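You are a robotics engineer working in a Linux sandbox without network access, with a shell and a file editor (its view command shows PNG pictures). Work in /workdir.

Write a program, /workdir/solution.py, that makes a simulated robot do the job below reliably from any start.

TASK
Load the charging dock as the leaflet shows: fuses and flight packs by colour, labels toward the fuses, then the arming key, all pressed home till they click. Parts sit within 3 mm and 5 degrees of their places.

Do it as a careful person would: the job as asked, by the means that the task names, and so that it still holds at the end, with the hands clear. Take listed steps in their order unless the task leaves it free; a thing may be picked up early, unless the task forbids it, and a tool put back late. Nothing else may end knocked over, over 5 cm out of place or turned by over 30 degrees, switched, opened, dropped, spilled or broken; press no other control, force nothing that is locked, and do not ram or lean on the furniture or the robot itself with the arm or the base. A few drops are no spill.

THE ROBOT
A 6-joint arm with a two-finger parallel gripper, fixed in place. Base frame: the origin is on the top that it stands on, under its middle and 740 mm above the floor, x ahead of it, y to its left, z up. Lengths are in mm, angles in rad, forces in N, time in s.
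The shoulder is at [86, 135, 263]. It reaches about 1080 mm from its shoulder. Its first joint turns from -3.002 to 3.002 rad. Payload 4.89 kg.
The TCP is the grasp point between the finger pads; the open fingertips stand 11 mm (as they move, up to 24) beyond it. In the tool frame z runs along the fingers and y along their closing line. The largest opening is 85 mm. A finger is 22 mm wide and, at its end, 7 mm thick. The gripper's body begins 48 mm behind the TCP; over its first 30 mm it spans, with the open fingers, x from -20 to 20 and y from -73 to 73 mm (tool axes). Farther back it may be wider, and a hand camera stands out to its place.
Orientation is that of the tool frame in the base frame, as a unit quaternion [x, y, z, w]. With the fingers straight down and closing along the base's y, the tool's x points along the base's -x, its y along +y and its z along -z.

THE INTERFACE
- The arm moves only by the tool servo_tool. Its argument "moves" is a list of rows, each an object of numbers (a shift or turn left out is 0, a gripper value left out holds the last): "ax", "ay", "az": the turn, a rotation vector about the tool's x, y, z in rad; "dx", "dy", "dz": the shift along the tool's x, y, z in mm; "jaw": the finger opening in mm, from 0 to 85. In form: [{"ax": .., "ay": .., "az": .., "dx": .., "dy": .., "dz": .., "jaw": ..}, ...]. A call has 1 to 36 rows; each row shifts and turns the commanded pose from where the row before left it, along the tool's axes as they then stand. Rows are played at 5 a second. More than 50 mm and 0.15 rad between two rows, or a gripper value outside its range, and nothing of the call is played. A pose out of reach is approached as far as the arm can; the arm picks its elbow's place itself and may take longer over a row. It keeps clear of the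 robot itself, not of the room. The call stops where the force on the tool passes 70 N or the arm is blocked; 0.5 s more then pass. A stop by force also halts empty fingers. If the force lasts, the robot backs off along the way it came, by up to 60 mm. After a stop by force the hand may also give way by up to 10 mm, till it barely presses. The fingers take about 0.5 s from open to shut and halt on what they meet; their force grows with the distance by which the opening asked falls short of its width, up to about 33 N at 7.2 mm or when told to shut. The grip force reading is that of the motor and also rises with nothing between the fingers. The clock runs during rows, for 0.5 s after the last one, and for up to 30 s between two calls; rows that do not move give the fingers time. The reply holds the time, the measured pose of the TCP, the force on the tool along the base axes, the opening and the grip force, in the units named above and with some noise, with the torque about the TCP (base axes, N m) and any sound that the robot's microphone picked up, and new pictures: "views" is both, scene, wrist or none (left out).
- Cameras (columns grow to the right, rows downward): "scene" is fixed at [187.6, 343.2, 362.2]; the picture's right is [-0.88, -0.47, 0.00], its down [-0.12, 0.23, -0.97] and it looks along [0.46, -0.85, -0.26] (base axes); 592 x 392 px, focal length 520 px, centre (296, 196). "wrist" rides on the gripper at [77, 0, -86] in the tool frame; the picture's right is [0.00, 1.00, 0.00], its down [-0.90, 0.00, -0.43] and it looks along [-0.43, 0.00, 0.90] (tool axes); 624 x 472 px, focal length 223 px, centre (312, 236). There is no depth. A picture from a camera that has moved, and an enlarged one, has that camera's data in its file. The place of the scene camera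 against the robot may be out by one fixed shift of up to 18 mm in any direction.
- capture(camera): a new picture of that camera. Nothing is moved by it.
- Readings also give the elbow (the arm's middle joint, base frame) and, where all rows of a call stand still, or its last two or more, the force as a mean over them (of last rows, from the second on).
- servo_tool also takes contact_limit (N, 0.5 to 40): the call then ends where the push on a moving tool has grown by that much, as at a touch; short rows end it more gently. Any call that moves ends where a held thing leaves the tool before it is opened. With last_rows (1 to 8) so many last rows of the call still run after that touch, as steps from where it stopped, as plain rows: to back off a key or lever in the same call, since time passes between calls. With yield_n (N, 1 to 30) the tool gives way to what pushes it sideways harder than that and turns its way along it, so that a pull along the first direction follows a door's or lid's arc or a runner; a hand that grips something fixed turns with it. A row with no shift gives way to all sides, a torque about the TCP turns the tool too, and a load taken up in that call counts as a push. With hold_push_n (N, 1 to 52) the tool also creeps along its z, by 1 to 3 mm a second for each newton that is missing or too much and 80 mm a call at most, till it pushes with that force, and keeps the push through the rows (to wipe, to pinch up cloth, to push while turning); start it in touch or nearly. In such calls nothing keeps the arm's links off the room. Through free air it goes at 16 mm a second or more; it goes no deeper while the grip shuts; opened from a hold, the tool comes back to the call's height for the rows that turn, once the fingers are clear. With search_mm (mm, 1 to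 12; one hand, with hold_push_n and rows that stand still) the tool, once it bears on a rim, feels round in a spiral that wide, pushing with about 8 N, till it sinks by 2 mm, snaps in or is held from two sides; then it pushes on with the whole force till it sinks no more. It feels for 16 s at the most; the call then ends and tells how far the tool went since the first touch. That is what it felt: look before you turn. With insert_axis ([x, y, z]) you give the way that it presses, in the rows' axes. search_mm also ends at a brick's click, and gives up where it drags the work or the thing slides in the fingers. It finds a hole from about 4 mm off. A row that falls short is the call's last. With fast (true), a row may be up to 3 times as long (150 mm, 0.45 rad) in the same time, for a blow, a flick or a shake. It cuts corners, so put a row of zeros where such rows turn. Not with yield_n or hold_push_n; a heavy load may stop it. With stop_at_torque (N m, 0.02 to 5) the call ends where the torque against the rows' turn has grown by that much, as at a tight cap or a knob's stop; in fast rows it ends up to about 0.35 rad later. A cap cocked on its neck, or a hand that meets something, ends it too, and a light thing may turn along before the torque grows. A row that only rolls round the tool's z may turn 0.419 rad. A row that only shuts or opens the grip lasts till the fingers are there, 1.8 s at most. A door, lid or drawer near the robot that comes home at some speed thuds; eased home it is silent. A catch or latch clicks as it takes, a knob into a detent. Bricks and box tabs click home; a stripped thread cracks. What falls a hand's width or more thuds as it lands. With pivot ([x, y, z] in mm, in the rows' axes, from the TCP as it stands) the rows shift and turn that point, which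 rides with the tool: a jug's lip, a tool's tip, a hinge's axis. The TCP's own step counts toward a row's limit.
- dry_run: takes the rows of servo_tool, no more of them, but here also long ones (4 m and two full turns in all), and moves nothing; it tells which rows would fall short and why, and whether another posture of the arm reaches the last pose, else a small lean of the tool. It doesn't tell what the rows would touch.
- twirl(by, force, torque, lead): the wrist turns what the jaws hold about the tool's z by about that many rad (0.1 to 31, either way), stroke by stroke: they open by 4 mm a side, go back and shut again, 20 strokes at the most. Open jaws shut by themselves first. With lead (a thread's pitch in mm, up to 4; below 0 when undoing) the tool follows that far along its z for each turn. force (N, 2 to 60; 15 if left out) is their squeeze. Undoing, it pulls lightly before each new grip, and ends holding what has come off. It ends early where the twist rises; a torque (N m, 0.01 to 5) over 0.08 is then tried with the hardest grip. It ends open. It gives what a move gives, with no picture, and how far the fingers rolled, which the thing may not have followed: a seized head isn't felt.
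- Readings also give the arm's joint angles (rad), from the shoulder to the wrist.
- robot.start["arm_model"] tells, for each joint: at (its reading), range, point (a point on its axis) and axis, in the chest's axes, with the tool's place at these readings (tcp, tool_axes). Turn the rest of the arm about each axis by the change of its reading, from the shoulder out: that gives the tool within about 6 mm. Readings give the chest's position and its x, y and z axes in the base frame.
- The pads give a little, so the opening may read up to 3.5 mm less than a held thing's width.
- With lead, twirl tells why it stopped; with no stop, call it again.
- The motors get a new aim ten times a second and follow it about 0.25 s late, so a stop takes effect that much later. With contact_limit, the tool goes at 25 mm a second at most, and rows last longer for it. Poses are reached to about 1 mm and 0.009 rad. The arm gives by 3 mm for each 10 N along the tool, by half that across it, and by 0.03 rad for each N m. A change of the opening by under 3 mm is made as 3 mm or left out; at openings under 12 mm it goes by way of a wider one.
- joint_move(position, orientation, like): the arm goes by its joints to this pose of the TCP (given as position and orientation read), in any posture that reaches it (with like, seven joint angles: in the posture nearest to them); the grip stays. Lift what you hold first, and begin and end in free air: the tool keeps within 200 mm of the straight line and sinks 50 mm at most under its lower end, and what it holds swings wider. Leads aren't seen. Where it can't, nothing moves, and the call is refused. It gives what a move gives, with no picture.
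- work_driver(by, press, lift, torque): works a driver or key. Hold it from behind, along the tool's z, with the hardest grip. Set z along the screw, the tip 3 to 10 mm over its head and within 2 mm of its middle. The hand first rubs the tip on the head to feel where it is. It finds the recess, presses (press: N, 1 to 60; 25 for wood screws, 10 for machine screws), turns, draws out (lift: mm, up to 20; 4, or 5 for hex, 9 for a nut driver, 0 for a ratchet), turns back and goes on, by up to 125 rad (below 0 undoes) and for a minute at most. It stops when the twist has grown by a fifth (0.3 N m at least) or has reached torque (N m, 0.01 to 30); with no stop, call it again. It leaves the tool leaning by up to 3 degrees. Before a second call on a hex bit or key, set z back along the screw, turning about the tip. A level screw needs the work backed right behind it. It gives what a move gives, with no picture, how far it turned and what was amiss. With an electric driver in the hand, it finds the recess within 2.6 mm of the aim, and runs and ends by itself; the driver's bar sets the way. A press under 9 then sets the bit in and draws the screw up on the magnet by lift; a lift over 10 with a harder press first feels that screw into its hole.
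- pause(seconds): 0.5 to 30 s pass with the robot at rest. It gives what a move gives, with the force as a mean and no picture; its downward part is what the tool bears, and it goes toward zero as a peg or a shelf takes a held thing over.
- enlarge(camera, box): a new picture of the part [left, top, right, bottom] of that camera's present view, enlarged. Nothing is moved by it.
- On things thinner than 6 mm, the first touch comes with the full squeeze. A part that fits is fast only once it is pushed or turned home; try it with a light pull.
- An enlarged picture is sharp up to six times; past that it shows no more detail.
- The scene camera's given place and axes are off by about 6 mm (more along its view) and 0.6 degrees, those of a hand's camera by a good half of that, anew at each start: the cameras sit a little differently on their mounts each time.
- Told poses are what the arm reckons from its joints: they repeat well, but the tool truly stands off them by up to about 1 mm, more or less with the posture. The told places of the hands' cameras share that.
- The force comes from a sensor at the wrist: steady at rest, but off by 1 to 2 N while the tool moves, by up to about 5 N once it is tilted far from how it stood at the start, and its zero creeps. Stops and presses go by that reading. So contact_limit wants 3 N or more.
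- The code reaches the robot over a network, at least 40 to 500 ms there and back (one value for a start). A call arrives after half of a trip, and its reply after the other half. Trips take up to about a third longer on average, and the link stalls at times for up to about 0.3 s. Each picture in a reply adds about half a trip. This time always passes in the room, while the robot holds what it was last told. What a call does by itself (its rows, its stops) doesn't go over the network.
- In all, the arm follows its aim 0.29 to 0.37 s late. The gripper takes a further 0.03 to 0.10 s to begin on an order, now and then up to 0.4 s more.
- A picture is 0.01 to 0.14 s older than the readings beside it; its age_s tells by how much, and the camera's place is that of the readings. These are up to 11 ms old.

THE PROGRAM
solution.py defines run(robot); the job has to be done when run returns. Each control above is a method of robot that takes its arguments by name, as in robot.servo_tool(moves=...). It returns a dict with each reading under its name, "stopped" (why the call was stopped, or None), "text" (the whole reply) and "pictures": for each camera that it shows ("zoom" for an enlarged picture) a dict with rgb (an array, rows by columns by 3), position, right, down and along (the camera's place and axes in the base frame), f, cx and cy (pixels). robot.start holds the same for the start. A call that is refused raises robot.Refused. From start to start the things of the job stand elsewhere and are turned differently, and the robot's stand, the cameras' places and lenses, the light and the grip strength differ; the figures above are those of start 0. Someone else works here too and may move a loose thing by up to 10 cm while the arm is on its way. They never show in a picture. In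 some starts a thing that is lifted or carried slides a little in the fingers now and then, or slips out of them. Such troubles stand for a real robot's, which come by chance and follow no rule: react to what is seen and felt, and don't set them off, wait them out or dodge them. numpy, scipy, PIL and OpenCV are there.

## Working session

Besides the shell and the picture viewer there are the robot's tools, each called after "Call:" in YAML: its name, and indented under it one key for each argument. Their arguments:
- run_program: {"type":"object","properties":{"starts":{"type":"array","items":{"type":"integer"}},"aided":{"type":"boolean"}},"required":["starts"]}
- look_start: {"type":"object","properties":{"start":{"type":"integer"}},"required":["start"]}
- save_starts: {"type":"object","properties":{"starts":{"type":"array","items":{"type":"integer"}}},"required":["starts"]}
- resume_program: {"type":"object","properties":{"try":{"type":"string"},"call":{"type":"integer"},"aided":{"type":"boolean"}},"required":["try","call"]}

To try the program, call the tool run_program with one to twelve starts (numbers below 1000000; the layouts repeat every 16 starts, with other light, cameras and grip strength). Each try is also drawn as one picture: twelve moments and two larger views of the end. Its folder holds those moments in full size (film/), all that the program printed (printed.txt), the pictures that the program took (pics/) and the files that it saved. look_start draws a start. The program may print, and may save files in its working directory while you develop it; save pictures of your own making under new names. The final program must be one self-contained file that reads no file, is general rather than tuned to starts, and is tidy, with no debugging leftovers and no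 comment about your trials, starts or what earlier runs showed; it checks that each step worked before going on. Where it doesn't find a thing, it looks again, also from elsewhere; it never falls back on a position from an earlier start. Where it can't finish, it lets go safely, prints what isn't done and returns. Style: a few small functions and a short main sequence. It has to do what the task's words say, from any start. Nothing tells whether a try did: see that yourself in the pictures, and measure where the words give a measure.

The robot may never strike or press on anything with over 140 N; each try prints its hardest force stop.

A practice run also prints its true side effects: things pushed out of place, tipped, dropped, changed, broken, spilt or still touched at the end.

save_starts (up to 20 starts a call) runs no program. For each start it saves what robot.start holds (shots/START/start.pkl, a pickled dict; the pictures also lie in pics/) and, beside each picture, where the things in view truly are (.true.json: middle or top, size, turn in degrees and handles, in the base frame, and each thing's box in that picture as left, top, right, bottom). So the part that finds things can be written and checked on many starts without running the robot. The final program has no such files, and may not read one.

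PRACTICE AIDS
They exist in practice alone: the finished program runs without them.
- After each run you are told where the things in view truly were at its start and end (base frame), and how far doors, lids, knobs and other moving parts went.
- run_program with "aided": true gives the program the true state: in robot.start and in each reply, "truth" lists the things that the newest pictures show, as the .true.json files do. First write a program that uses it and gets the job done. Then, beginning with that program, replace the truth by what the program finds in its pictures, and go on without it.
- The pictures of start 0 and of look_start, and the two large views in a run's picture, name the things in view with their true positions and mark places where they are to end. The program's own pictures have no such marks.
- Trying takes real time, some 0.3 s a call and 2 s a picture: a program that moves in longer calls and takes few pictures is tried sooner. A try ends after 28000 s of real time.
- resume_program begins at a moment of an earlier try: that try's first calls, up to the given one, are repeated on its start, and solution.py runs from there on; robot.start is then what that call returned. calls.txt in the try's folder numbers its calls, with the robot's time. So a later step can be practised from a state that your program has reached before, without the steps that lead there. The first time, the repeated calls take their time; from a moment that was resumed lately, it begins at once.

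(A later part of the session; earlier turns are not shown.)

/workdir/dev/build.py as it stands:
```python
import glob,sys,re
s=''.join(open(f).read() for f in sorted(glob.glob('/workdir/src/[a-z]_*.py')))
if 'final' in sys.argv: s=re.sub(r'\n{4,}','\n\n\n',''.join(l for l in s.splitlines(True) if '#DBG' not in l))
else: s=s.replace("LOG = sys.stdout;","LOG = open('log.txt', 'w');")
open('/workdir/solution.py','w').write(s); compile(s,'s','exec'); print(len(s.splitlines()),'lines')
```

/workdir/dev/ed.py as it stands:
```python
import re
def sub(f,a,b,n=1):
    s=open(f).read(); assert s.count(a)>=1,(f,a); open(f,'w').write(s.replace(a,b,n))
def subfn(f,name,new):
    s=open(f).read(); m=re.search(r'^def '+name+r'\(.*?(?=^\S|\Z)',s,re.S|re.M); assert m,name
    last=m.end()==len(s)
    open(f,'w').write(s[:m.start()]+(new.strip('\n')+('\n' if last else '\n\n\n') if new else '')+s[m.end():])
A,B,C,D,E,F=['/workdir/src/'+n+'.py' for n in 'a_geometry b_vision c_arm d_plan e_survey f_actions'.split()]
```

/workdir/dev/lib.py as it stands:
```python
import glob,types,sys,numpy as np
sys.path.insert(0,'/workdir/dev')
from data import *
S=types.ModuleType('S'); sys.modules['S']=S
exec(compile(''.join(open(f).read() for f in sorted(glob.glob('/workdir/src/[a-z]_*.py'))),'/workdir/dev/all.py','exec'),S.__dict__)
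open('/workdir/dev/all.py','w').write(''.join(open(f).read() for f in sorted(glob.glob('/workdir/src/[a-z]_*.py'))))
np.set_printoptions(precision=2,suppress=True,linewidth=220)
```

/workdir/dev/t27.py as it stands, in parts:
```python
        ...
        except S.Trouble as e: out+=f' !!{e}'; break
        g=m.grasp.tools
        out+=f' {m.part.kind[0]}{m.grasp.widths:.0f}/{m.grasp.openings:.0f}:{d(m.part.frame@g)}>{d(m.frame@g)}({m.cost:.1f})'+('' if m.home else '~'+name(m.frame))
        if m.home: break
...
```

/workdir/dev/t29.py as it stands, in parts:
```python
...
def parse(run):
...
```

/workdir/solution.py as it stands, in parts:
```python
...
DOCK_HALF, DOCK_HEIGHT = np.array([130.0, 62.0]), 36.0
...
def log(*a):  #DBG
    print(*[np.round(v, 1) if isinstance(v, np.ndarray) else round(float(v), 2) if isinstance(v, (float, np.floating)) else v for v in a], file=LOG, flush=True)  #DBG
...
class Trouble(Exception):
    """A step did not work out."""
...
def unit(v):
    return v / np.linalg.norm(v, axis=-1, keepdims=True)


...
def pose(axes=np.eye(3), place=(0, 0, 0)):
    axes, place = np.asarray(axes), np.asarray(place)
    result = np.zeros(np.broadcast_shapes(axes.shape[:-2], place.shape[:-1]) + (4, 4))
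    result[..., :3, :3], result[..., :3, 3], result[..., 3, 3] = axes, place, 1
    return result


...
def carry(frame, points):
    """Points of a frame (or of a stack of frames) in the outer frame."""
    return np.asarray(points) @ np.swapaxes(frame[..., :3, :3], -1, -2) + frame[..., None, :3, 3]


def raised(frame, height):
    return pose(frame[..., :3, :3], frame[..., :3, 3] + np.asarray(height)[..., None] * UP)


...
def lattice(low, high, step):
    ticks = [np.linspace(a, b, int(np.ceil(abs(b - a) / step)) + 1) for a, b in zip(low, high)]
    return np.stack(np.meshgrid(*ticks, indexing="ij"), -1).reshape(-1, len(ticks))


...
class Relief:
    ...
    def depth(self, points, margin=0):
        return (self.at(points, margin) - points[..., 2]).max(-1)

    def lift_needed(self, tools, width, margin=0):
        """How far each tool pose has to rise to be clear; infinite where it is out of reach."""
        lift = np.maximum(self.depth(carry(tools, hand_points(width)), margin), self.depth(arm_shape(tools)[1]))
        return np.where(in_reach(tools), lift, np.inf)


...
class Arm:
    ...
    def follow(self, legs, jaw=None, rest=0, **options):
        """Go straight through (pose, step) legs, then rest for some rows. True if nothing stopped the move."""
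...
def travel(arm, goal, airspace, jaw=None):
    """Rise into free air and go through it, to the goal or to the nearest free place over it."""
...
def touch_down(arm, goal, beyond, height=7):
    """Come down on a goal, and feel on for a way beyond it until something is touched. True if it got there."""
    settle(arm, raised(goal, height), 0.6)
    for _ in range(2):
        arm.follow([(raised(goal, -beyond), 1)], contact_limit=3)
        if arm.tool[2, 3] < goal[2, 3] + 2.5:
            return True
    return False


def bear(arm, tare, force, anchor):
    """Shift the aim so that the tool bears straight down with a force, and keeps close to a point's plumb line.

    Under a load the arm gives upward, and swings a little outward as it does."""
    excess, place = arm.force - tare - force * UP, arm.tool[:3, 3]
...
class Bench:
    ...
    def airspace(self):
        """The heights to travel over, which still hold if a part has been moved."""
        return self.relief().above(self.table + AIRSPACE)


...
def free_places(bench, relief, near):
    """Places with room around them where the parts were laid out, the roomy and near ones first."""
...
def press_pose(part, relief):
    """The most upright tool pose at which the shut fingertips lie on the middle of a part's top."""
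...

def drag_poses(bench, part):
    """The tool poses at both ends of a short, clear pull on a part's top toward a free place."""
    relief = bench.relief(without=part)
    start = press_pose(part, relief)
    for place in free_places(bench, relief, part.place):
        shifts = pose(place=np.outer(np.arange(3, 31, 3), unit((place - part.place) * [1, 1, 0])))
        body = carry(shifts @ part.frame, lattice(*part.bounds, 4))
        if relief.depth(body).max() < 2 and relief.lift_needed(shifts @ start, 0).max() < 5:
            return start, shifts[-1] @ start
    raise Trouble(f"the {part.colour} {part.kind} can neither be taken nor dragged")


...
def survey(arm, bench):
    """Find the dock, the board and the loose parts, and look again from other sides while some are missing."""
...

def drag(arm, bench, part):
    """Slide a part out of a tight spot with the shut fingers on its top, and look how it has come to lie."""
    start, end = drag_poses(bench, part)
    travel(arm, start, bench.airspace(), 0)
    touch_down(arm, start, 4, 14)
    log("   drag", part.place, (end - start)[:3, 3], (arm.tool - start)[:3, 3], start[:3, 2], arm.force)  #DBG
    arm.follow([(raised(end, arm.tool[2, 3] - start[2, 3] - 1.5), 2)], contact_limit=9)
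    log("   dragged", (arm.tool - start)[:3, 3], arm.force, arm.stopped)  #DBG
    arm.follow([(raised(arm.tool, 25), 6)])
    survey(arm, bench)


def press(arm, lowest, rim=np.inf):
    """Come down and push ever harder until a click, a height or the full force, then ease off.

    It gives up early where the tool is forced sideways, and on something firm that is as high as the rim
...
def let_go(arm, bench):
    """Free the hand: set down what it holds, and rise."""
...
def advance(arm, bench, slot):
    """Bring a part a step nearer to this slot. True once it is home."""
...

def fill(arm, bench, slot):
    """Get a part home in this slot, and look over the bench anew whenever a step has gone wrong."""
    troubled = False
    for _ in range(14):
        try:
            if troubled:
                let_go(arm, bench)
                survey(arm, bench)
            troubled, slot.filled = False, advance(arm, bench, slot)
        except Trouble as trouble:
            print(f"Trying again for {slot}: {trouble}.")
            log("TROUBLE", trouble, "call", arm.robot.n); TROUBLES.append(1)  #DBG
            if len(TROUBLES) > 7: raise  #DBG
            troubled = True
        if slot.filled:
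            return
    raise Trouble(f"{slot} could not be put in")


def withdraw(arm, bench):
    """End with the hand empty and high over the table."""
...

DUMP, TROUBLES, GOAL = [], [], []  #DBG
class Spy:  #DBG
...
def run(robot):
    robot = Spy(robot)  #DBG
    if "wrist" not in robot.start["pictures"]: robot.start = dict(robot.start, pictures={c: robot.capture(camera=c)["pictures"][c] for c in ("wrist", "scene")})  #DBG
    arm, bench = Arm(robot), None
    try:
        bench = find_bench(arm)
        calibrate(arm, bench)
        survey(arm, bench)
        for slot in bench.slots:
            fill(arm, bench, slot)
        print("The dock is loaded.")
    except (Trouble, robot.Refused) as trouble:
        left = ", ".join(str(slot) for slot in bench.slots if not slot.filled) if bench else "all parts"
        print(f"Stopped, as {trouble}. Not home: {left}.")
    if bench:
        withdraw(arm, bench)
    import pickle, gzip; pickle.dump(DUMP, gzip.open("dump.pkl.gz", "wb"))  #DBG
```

```bash
cd /workdir && d=$(ls -d runs/*_start142 | tail -1); echo $d; grep -n -A12 "drag " $d/log.txt | cut -c1-200 | head -50; grep -c "seated True" $d/log.txt; grep -E "TROUBLE|STOP" $d/log.txt | cut -c1-160
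```

```text
runs/028_start142
198:   drag [907.6 -98.1 -57.5] [-28.8  -8.3   0. ] [ 0.4 -0.6  1.2] [ 0.1 -0.1 -1. ] [0.7 1.4 0.3]
199-   dragged [-29.1  -8.   -0.3] [ 1.1  1.5 -0.1] None
200-   dock 112 112 0.06 [ 0.3 -0.2  0.3] 0.08 view [  1.9 -50.2 295.6]
201-board score 0.79
202-survey 10 7 1244.6
203-   with rough 8 {'yellow', 'blue'}
204-   fit blue fuse [906.6 -96.5 -58.2] fuse [906.3 -96.7   2.5] 0.18
205-   part blue fuse [906.3 -96.7   2.5] moved [-0.3 -0.2  0.5] [0. 1. 0.] yaw 135.58
206-   with rough 13 {'yellow'}
207-   fit yellow pack [ 844.1 -479.2  -38.2] pack [ 837.2 -483.9   33.6] 1.33
208-   fit yellow pack [ 818.9 -492.7  -38.2] pack [ 826.7 -493.7   25.4] 1.21
209-   fit yellow pack [ 826.  -554.8  -38.2] pack [ 831.3 -549.4   34. ] 1.25
210-   fit yellow pack [ 883.  -478.2  -38.2] pack [ 889.1 -484.1   35.4] 1.27
--
238:   drag [906.3 -96.7 -57.8] [-29.7   4.2   0. ] [-0.3  0.2  1.9] [ 0.2 -0.1 -1. ] [0.2 1.  0.2]
239-   dragged [-29.    3.6   0.1] [ 0.5  1.3 -0.9] None
240-   dock 112 112 0.07 [0.1 0.  0.2] 0.04 view [  0.3 -48.7 294.3]
241-board score 0.77
242-survey 10 8 1564.0
243-   with rough 8 {'yellow'}
244-   with rough 10 {'yellow'}
245-   fit yellow pack [ 825.8 -554.7  -38.2] pack [ 831.1 -549.5   33.9] 1.25
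246-   more views 0.83
247-   fit yellow pack [ 885.1 -558.2  -38.2] pack [ 883.6 -556.9   19.9] 0.8
248-   dock 112 112 0.07 [ 0.  -0.2  0.4] 0.04 view [  1.1 -49.9 296.7]
249-board score 0.81
250-survey 10 8 1626.6
--
272:   drag [906.3 -96.7 -57.8] [-29.7   4.2   0. ] [-1.3 -0.   1.3] [ 0.2  0.1 -1. ] [0.4 1.3 0. ]
273-   dragged [-29.3   3.9  -0.8] [ 0.6  1.5 -1.3] None
274-   dock 112 112 0.07 [-0.  -0.3 -0. ] 0.05 view [  0.5 -50.6 294.1]
275-board score 0.79
276-survey 10 8 1840.1
277-   with rough 8 {'yellow'}
278-   with rough 9 {'yellow'}
279-   fit yellow pack [ 825.8 -554.7  -38.2] pack [ 831.9 -551.    37.2] 1.25
280-   dock 112 112 0.07 [ 0.1 -0.4  0.2] 0.02 view [  0.1 -51.  294.8]
281-board score 0.83
282-survey 10 8 1888.7
283-   with rough 8 {'yellow'}
284-   with rough 11 {'yellow'}
--
300:   drag [906.3 -96.7 -57.8] [-29.7   4.2   0. ] [0.9 0.6 2. ] [ 0.2 -0.1 -1. ] [0.3 1.5 0.2]
301-   dragged [-30.6   4.1   0.1] [ 0.9  1.7 -0.7] None
302-   dock 112 112 0.06 [-0.  -0.3  0.2] 0.11 view [  0.8 -51.2 294.4]
303-board score 0.77
304-survey 10 7 2082.5
305-   with rough 8 {'yellow', 'blue'}
306-   fit blue fuse [902.9 -97.2 -58.2] fuse [902.6 -96.2   2.8] 0.16
307-   part blue fuse [902.6 -96.2   2.8] moved [-0.3  1.1  0.8] [-0.  1. -0.] yaw 135.24
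5
      STOP stopped in row 9: the held thing left the tool; the commanded pose is now the measured one call 217
TROUBLE the part slipped from the fingers call 217
TROUBLE no yellow fuse is to be seen call 1384
TROUBLE no yellow fuse is to be seen call 1542
TROUBLE no yellow fuse is to be seen call 1677
TROUBLE no yellow fuse is to be seen call 1805
TROUBLE no yellow fuse is to be seen call 1957
TROUBLE no yellow fuse is to be seen call 2091
TROUBLE no yellow fuse is to be seen call 2237
```

```bash
cd /workdir && d=runs/028_start142; grep -n -B12 -A22 "TROUBLE the part slipped" $d/log.txt | cut -c1-200; sed -n 370,384p $d/calls.txt | cut -c1-260; grep -n -E "drag|^call" $d/log.txt | cut -c1-150 | tail -24
```

```text
77-      press [ 0.5 -1.2  2.6] [-0.3 -1.  15.2]
78-      heard snap servo_tool call 199
79-      press [ 0.4 -0.7 -0.6] [-0.4  0.9 12.7]
80-      ease [ 0.4 -0.4 -0.4] [-0.3 -0.2  5.4]
81-      ease [ 0.3 -0.2 -0.2] [ 1.3 -2.2  3. ]
82-   seated True [ 0.3 -0.2 -0.2] 606.7
83-call 203 the yellow fuse of channel 3 <- fuse [ 812.6 -357.2  -49.6] [ 782.4 -186.5  -57.7] 9.67 18.9 22.9 [40. 40.]
84-   line up 48 0.12 [0.2 0.3 0.1] 0.09
85-   down [-0.3  0.6 -0.2] True [0.6 1.  1.4]
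86-   off centre -0.2
87-   took 18.7 28.6 629.8
88-      STOP stopped in row 9: the held thing left the tool; the commanded pose is now the measured one call 217
89:TROUBLE the part slipped from the fingers call 217
90-      heard thud, thud servo_tool call 218
91-   dock 112 112 0.07 [ 0.1 -0.2  0.1] 0.01 view [ -0.1 -50.1 295.4]
92-board score 0.74
93-survey 10 10 668.1
94-   with rough 10 {'yellow'}
95-   with rough 14 {'yellow'}
96-   fit yellow pack [ 843.9 -479.4  -38.2] pack [ 837.  -484.    34.2] 1.34
97-   fit yellow pack [ 818.9 -493.5  -38.2] pack [ 827.  -493.5   25.3] 1.18
98-   fit yellow pack [ 826.3 -555.9  -38.2] pack [ 833.3 -551.9   35.6] 1.31
99-   more views 0.9
100-   fit yellow pack [ 885.  -557.6  -38.2] pack [ 885.9 -552.7   28.5] 0.85
101-   dock 112 112 0.06 [-0.  -0.2  0.1] 0.0 view [  1.9 -49.9 295.1]
102-board score 0.75
103-survey 10 9 745.4
104-   with rough 11 {'yellow', 'red'}
105-   fit red fuse [ 914.2 -203.5  -55.2] fuse [ 914.2 -203.     2.8] 0.13
106-   part red fuse [ 914.2 -203.     2.8] moved [ 0.1  0.5 -2.2] [ 0. -1.  0.] yaw 179.27
107-   fit yellow fuse [928.4 -55.9  -7.2] fuse [928.4 -55.9  53. ] inf
108-   with rough 14 {'yellow'}
109-   fit yellow fuse [928.4 -55.9  -7.2] fuse [928.4 -55.9  53. ] inf
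110-   fit yellow pack [ 847.7 -480.4  -38.2] pack [ 848.7 -480.3   31.5] 1.39
111-   fit yellow pack [ 897.2 -478.8  -38.2] pack [ 891.2 -483.3   35. ] 1.24
370 617.2 s enlarge
371 618.3 s servo_tool
372 619.6 s servo_tool
373 623.3 s servo_tool
374 624.1 s servo_tool
375 627.1 s servo_tool
376 628.2 s servo_tool
377 629.8 s servo_tool
378 631.5 s servo_tool
379 633.9 s servo_tool
380 634.9 s servo_tool
381 636.6 s servo_tool
382 639.8 s servo_tool
383 639.9 s capture
384 642.1 s servo_tool
33:call 115 the blue fuse of channel 1 <- fuse [ 780.2 -305.4  -38.8] home 1.36 18.9 26.9 [0. 0.]
54:call 145 the red fuse of channel 2 <- fuse [ 745.3 -203.5  -57.6] [ 782.4 -186.5  -55.5] 9.04 18.9 26.9 [10.  32.9]
62:call 172 the red fuse of channel 2 <- fuse [ 782.5 -185.9  -57.7] home 5.55 18.9 26.9 [55. 35.]
83:call 203 the yellow fuse of channel 3 <- fuse [ 812.6 -357.2  -49.6] [ 782.4 -186.5  -57.7] 9.67 18.9 22.9 [40. 40.]
123:call 381 the yellow fuse of channel 3 <- fuse [ 880.9 -295.3  -57.5] [ 894.4 -330.5  -57.7] 12.49 19.3 27.3 [0. 0.]
131:call 405 the yellow fuse of channel 3 <- fuse [ 894.9 -330.2  -57.5] home 6.14 18.9 26.9 [50. 40.]
152:call 438 the red fuse of channel 4 <- pack [ 886.1 -185.1  -34.7] [862.4 -26.5 -35.2] 5.05 30.0 38.0 [0. 0.]
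161:call 470 the red fuse of channel 4 <- fuse [ 914.2 -203.   -57.4] [ 894.4 -218.5  -57.7] 13.62 19.3 27.3 [0. 0.]
169:call 493 the red fuse of channel 4 <- fuse [ 894.9 -218.6  -57.5] home 5.63 18.9 26.9 [55. 35.]
190:call 530 the blue fuse of channel 5 <- pack [844.3 -83.3 -34.6] [ 894.4 -282.5  -35.2] 5.04 30.0 38.0 [0. 0.]
198:   drag [907.6 -98.1 -57.5] [-28.8  -8.3   0. ] [ 0.4 -0.6  1.2] [ 0.1 -0.1 -1. ] [0.7 1.4 0.3]
199:   dragged [-29.1  -8.   -0.3] [ 1.1  1.5 -0.1] None
238:   drag [906.3 -96.7 -57.8] [-29.7   4.2   0. ] [-0.3  0.2  1.9] [ 0.2 -0.1 -1. ] [0.2 1.  0.2]
239:   dragged [-29.    3.6   0.1] [ 0.5  1.3 -0.9] None
272:   drag [906.3 -96.7 -57.8] [-29.7   4.2   0. ] [-1.3 -0.   1.3] [ 0.2  0.1 -1. ] [0.4 1.3 0. ]
273:   dragged [-29.3   3.9  -0.8] [ 0.6  1.5 -1.3] None
300:   drag [906.3 -96.7 -57.8] [-29.7   4.2   0. ] [0.9 0.6 2. ] [ 0.2 -0.1 -1. ] [0.3 1.5 0.2]
301:   dragged [-30.6   4.1   0.1] [ 0.9  1.7 -0.7] None
332:   drag [902.6 -96.2 -57.4] [-27.6 -11.8   0. ] [-0.   0.3 -0.2] [-0. -0. -1.] [ 1.   1.6 -0.4]
333:   dragged [-27.2 -12.5  -0.5] [2.3 2.2 2.5] None
359:call 1328 the blue fuse of channel 5 <- fuse [ 880.1 -106.6  -57.4] [ 782.4 -186.5  -54.1] 9.66 18.9 26.9 [ 5.  40.8]
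367:call 1353 the blue fuse of channel 5 <- fuse [ 783.3 -184.1  -57.5] home 5.52 18.9 26.9 [55. 35.]
```

View /workdir/runs/028_start142/film.png

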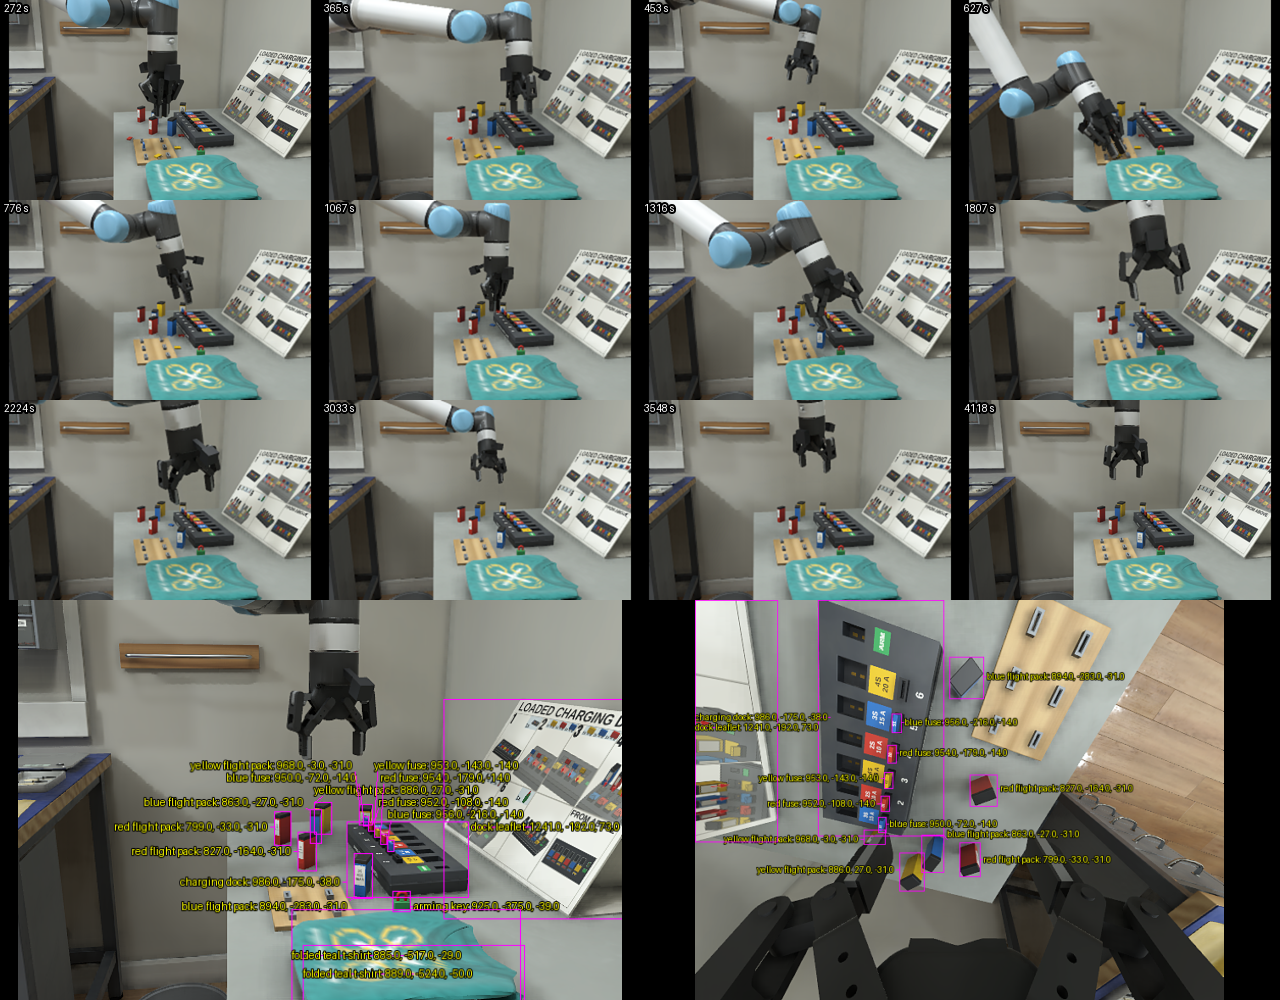

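```bash
cd /workdir/dev && python3 - <<'E'
from ed import *
subfn(D,'drag_poses','''def drag_path(bench, part):
    """The tool pose with the fingertips on a part's top, and a short, clear shift toward a free place."""
    relief = bench.relief(without=part)
    start = press_pose(part, relief)
    for place in free_places(bench, relief, part.place):
        shifts = pose(place=np.outer(np.arange(3, 31, 3), unit((place - part.place) * [1, 1, 0])))
        body = carry(shifts @ part.frame, lattice(*part.bounds, 4))
        if relief.depth(body).max() < 2 and relief.lift_needed(shifts @ start, 0).max() < 5:
            return start, shifts[-1]
    raise Trouble(f"the {part.colour} {part.kind} can neither be taken nor dragged")
''')
subfn(F,'drag','''def drag(arm, bench, part):
    """Slide a part out of a tight spot with the shut fingers on its top, and look how it has come to lie."""
    start, shift = drag_path(bench, part)
    travel(arm, start, bench.airspace(), 0)
    if not touch_down(arm, start, 0, 14):
        raise Trouble("something is under the fingers")
    tare = arm.force
    for _ in range(2):
        bear(arm, tare, 5, start[:3, 3])
        log("   drag", part.place, shift[:3, 3], (arm.tool - start)[:3, 3], start[:3, 2], arm.force - tare)  #DBG
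    arm.follow([(shift @ arm.tool, 2)], contact_limit=10)
    log("   dragged", (arm.tool - start)[:3, 3], arm.force, arm.stopped)  #DBG
    arm.follow([(raised(arm.tool, 25), 6)])
    survey(arm, bench)
''')
subfn(F,'fill','''def fill(arm, bench, slot):
    """Get a part home in this slot, and look over the bench anew whenever a step has gone wrong."""
    troubles, troubled = Counter(), False
    for _ in range(16):
        try:
            if troubled:
                let_go(arm, bench)
                survey(arm, bench)
            troubled, slot.filled = False, advance(arm, bench, slot)
        except Trouble as trouble:
            troubled = True
            troubles[str(trouble)] += 1
            log("TROUBLE", trouble, "call", arm.robot.n, arm.tool[:3, 3])  #DBG
            if troubles[str(trouble)] > 3:
                raise
            print(f"Trying again for {slot}: {trouble}.")
        if slot.filled:
            return
    raise Trouble(f"{slot} could not be put in")
''')
sub(F,'DUMP, TROUBLES, GOAL = [], [], []','DUMP, GOAL = [], []')
E
cd .. && python3 dev/build.py && cp solution.py /tmp/full_debug.py && python3 - <<'E'
s=open('/workdir/solution.py').read()
a='''        for slot in bench.slots:
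            fill(arm, bench, slot)
'''
assert a in s
s=s.replace(a,'''        for _ in range(2):
            def gap(p):
                l=abs((p.place-bench.dock[:3,3])@bench.dock[:3,:2])-DOCK_HALF
                return np.linalg.norm(np.maximum(l,0))
            part=min([p for p in bench.loose if p.kind=="fuse"],key=gap)
            log("TEST",part.place,gap(part))
            drag(arm,bench,part)
        part=min([p for p in bench.loose if p.kind=="pack"],key=gap)
        log("TEST",part.place,gap(part))
        drag(arm,bench,part)
''')
open('/workdir/solution.py','w').write(s)
E
```

```text
1584 lines
```

Call:
resume_program:
  try: "022_start112"
  call: 128

```text
start 112: the program ran to its end; ended at 655 s after 258 calls; force stops 0; side effects: none; picture: runs/029_start112/film.png
truly, at the start (base frame, mm): charging dock middle [464.0, -521.0, 22.0], turned 142.0 degrees; blue fuse middle [330.0, -391.0, 3.0], turned -58.0 degrees; blue flight pack middle [616.0, -617.0, 29.0], turned 84.0 degrees; red fuse middle [581.0, -292.0, 6.0], turned -135.0 degrees; red flight pack middle [581.0, -374.0, 29.0], turned 80.0 degrees; yellow fuse middle [506.0, -200.0, 3.0], turned 135.0 degrees; yellow flight pack middle [726.0, -539.0, 29.0], turned -12.0 degrees; red fuse middle [425.0, -248.0, 11.0], turned 89.0 degrees; red flight pack middle [601.0, -430.0, 29.0], turned -170.0 degrees; blue fuse middle [552.0, -249.0, 3.0], turned 107.0 degrees; blue flight pack middle [604.0, -327.0, 29.0], turned -13.0 degrees; yellow fuse middle [511.0, -318.0, 11.0], turned 20.0 degrees; yellow flight pack middle [655.0, -500.0, 29.0], turned -146.0 degrees; arming key middle [392.0, -322.0, 21.0], turned -152.0 degrees; dock leaflet middle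 [252.0, -628.0, 133.0], turned 134.0 degrees; folded teal t-shirt middle [281.0, -190.0, 31.0], turned 136.0 degrees
truly, at the end (base frame, mm): charging dock middle [464.0, -521.0, 22.0], turned 142.0 degrees; blue fuse middle [330.0, -391.0, 3.0], turned -58.0 degrees; blue flight pack middle [619.0, -590.0, 10.0], turned 80.0 degrees; red fuse middle [581.0, -292.0, 6.0], turned -135.0 degrees; red flight pack middle [581.0, -374.0, 29.0], turned 80.0 degrees; yellow fuse middle [506.0, -200.0, 3.0], turned 135.0 degrees; yellow flight pack middle [726.0, -539.0, 29.0], turned -12.0 degrees; red fuse middle [425.0, -248.0, 11.0], turned 89.0 degrees; red flight pack middle [601.0, -427.0, 29.0], turned -171.0 degrees; blue fuse middle [552.0, -249.0, 3.0], turned 107.0 degrees; blue flight pack middle [604.0, -327.0, 29.0], turned -13.0 degrees; yellow fuse middle [553.0, -458.0, 3.0], turned 176.0 degrees; yellow flight pack middle [655.0, -500.0, 29.0], turned -146.0 degrees; arming key middle [392.0, -322.0, 21.0], turned -152.0 degrees; dock leaflet middle [252.0, -628.0, 133.0], turned 134.0 degrees; folded teal t-shirt middle [281.0, -190.0, 31.0], turned 136.0 degrees
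The dock is loaded.
```

```bash
cd /workdir && d=$(ls -d runs/*_start112 | tail -1); echo $d; sed -n '/TEST/,$p' $d/log.txt | grep -v -E "board score|  dock |with rough" | cut -c1-200 | head -50
```

```text
runs/029_start112
TEST [ 576.9 -511.8    2.5] 15.9
   drag [ 576.9 -511.8    2.5] [-11.4  27.7  -0. ] [-0.5  0.2  1.3] [-0.2 -0.1 -1. ] [ 0.1 -0.8  2.6]
   drag [ 576.9 -511.8    2.5] [-11.4  27.7  -0. ] [-0.5  0.2  1. ] [-0.2 -0.1 -1. ] [ 0.  -1.   4.2]
   dragged [-11.   27.6   1.7] [ 1.6 -2.1  3.2] None
survey 10 12 493.9
   fit yellow fuse [ 565.1 -483.3    2.1] fuse [ 565.6 -483.3    2.5] 0.16
   part yellow fuse [ 565.6 -483.3    2.5] moved [ 0.5 -0.   0.5] [-0.  1. -0.] yaw 175.85
TEST [ 565.6 -483.3    2.6] 30.83
   drag [ 565.6 -483.3    2.6] [-11.8  27.6  -0. ] [ 0.5 -0.2  0.5] [-0. -0. -1.] [-0.1 -0.7  3.8]
   drag [ 565.6 -483.3    2.6] [-11.8  27.6  -0. ] [ 0.5 -0.2  0.5] [-0. -0. -1.] [-0.2 -0.9  3.9]
   dragged [-10.7  27.    0.5] [ 1.8 -2.1  7.2] None
survey 10 12 559.9
   fit yellow fuse [ 554.  -455.2    2.1] fuse [ 553.5 -455.3    2.5] 0.12
   part yellow fuse [ 553.5 -455.3    2.5] moved [-0.5 -0.1  0.5] [0. 1. 0.] yaw 176.01
TEST [ 616.9 -617.5   26. ] 49.12
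   drag [ 616.9 -617.5   26. ] [-4.2 29.7 -0. ] [ 0.2  0.2 -0.1] [-0. -0. -1.] [ 0.5 -1.1  2.8]
   drag [ 616.9 -617.5   26. ] [-4.2 29.7 -0. ] [-0.1 -0.  -0.1] [-0. -0. -1.] [ 1.4 -0.6  4.8]
   dragged [-4.  28.4  2.9] [3.7 0.3 9.5] None
survey 10 12 623.1
   fit blue fuse [ 599.4 -343.8   14.1] pack [ 604.6 -327.7   25.6] 0.42
   part blue pack [ 604.6 -327.7   25.6] moved [ 5.2 16.1 11.6] [0. 0. 1.] yaw -13.01
   more views 0.43
   fit blue pack [ 617.7 -594.4   22.1] pack [ 619.5 -593.1   10. ] 0.43
   part blue pack [ 619.5 -593.1   10. ] moved [  1.7   1.3 -12. ] [-1.  0.  0.] yaw 80.13
```

```bash
cd /workdir/dev && python3 - <<'E'
s=open('t27.py').read()
s=s.replace('''        g=m.grasp.tools
''','''        if m.grasp is None:
            try: st,sh=S.drag_path(B,m.part)
            except S.Trouble as e: out+=f' !!{e}'; break
            out+=' DRAG'; m.part.frame=sh@m.part.frame
            if m.part.kind=='pack' and abs(m.part.frame[2,2])>0.9: out+=' topples'; break
            B.stands=np.vstack([B.stands,m.part.place]); continue
        g=m.grasp.tools
''')
open('t27.py','w').write(s)
E
nohup python3 t27.py 48 21 39 $(seq 54 260) > /tmp/t27a.txt 2>&1 &
cd /workdir && python3 dev/build.py final && awk 'length>120' solution.py | wc -l; python3 -m pyflakes solution.py 2>&1 | head; python3 - <<'E'
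import ast,re
s=open('/workdir/solution.py').read(); t=ast.parse(s)
names=[]
for n in ast.walk(t):
    if isinstance(n,(ast.FunctionDef,ast.ClassDef)): names.append(n.name)
for n in t.body:
    if isinstance(n,ast.Assign):
        names+= [x.id for tt in n.targets for x in ast.walk(tt) if isinstance(x,ast.Name)]
    if isinstance(n,(ast.Import,ast.ImportFrom)): names+=[a.asname or a.name for a in n.names]
print([n for n in names if len(re.findall(r'\b'+n+r'\b',s))<2])
print(sorted(((n.end_lineno-n.lineno+1,n.name) for n in ast.walk(t) if isinstance(n,ast.FunctionDef)),reverse=True)[:8])
print(re.findall(r'.*(?:log\(|DBG|truth|DUMP|GOAL|open\().*',s))
E
sed -n '/^def let_go/,$p' solution.py
```

```text
1529 lines
0
python3.13: No module named pyflakes
['run', '__str__', '__getitem__']
[(36, 'board_in'), (24, 'patch_edges'), (24, 'dock_in'), (22, 'sightings'), (21, 'press'), (20, 'grasps_of'), (19, 'viewpoint'), (19, 'marks')]
['    jump = np.linalg.norm(np.log((rgb[4:] + 20) / (rgb[:-4] + 20)), axis=1)']
def let_go(arm, bench):
    """Free the hand: set down what it holds, and rise."""
    if arm.holds():
        held = replace(arm.load, frame=arm.tool @ arm.load.frame)
        grasp = Grasps(np.linalg.inv(arm.load.frame)[None], np.array([arm.width]), np.zeros(1), np.zeros(1))
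        move = aside(bench, held, grasp)
        if move.part:
            return set_down(arm, bench, move.frame)
    release(arm)


def advance(arm, bench, slot):
    """Bring a part a step nearer to this slot. True once it is home."""
    move = next_move(bench, slot)
    if move.grasp is None:
        drag(arm, bench, move.part)
        return False
    bench.failed.append(move.part.frame @ move.grasp.tools)
    take(arm, bench, move.part, move.grasp)
    bench.failed.pop()
    if not move.home:
        set_down(arm, bench, move.frame)
        return False
    if insert(arm, bench, slot, move.frame) or any(press_on_top(arm, bench, slot.part(bench.dock)) for _ in range(2)):
        return True
    raise Trouble("it did not click")


def fill(arm, bench, slot):
    """Get a part home in this slot, and look over the bench anew whenever a step has gone wrong."""
    troubles, troubled = Counter(), False
    for _ in range(16):
        try:
            if troubled:
                let_go(arm, bench)
                survey(arm, bench)
            troubled, slot.filled = False, advance(arm, bench, slot)
        except Trouble as trouble:
            troubled = True
            troubles[str(trouble)] += 1
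            if troubles[str(trouble)] > 3:
                raise
            print(f"Trying again for {slot}: {trouble}.")
        if slot.filled:
            return
    raise Trouble(f"{slot} could not be put in")


def withdraw(arm, bench):
    """End with the hand empty and high over the table."""
    if arm.load:
        with suppress(Trouble, arm.robot.Refused):
            let_go(arm, bench)
    with suppress(Trouble, arm.robot.Refused):
        travel(arm, tool_pose(bench.spot(0, 120) + 200 * UP, -UP, roll_of(arm.tool)), bench.airspace())


def run(robot):
    arm, bench = Arm(robot), None
    try:
        bench = find_bench(arm)
        calibrate(arm, bench)
        survey(arm, bench)
        for slot in bench.slots:
            fill(arm, bench, slot)
        print("The dock is loaded.")
    except (Trouble, robot.Refused) as trouble:
        left = ", ".join(str(slot) for slot in bench.slots if not slot.filled) if bench else "all parts"
        print(f"Stopped, as {trouble}. Not home: {left}.")
    if bench:
        withdraw(arm, bench)
```

```bash
cd /workdir && cp solution.py final_030.py && rm -rf src_030 && cp -r src src_030
```

```text
(no output)
```

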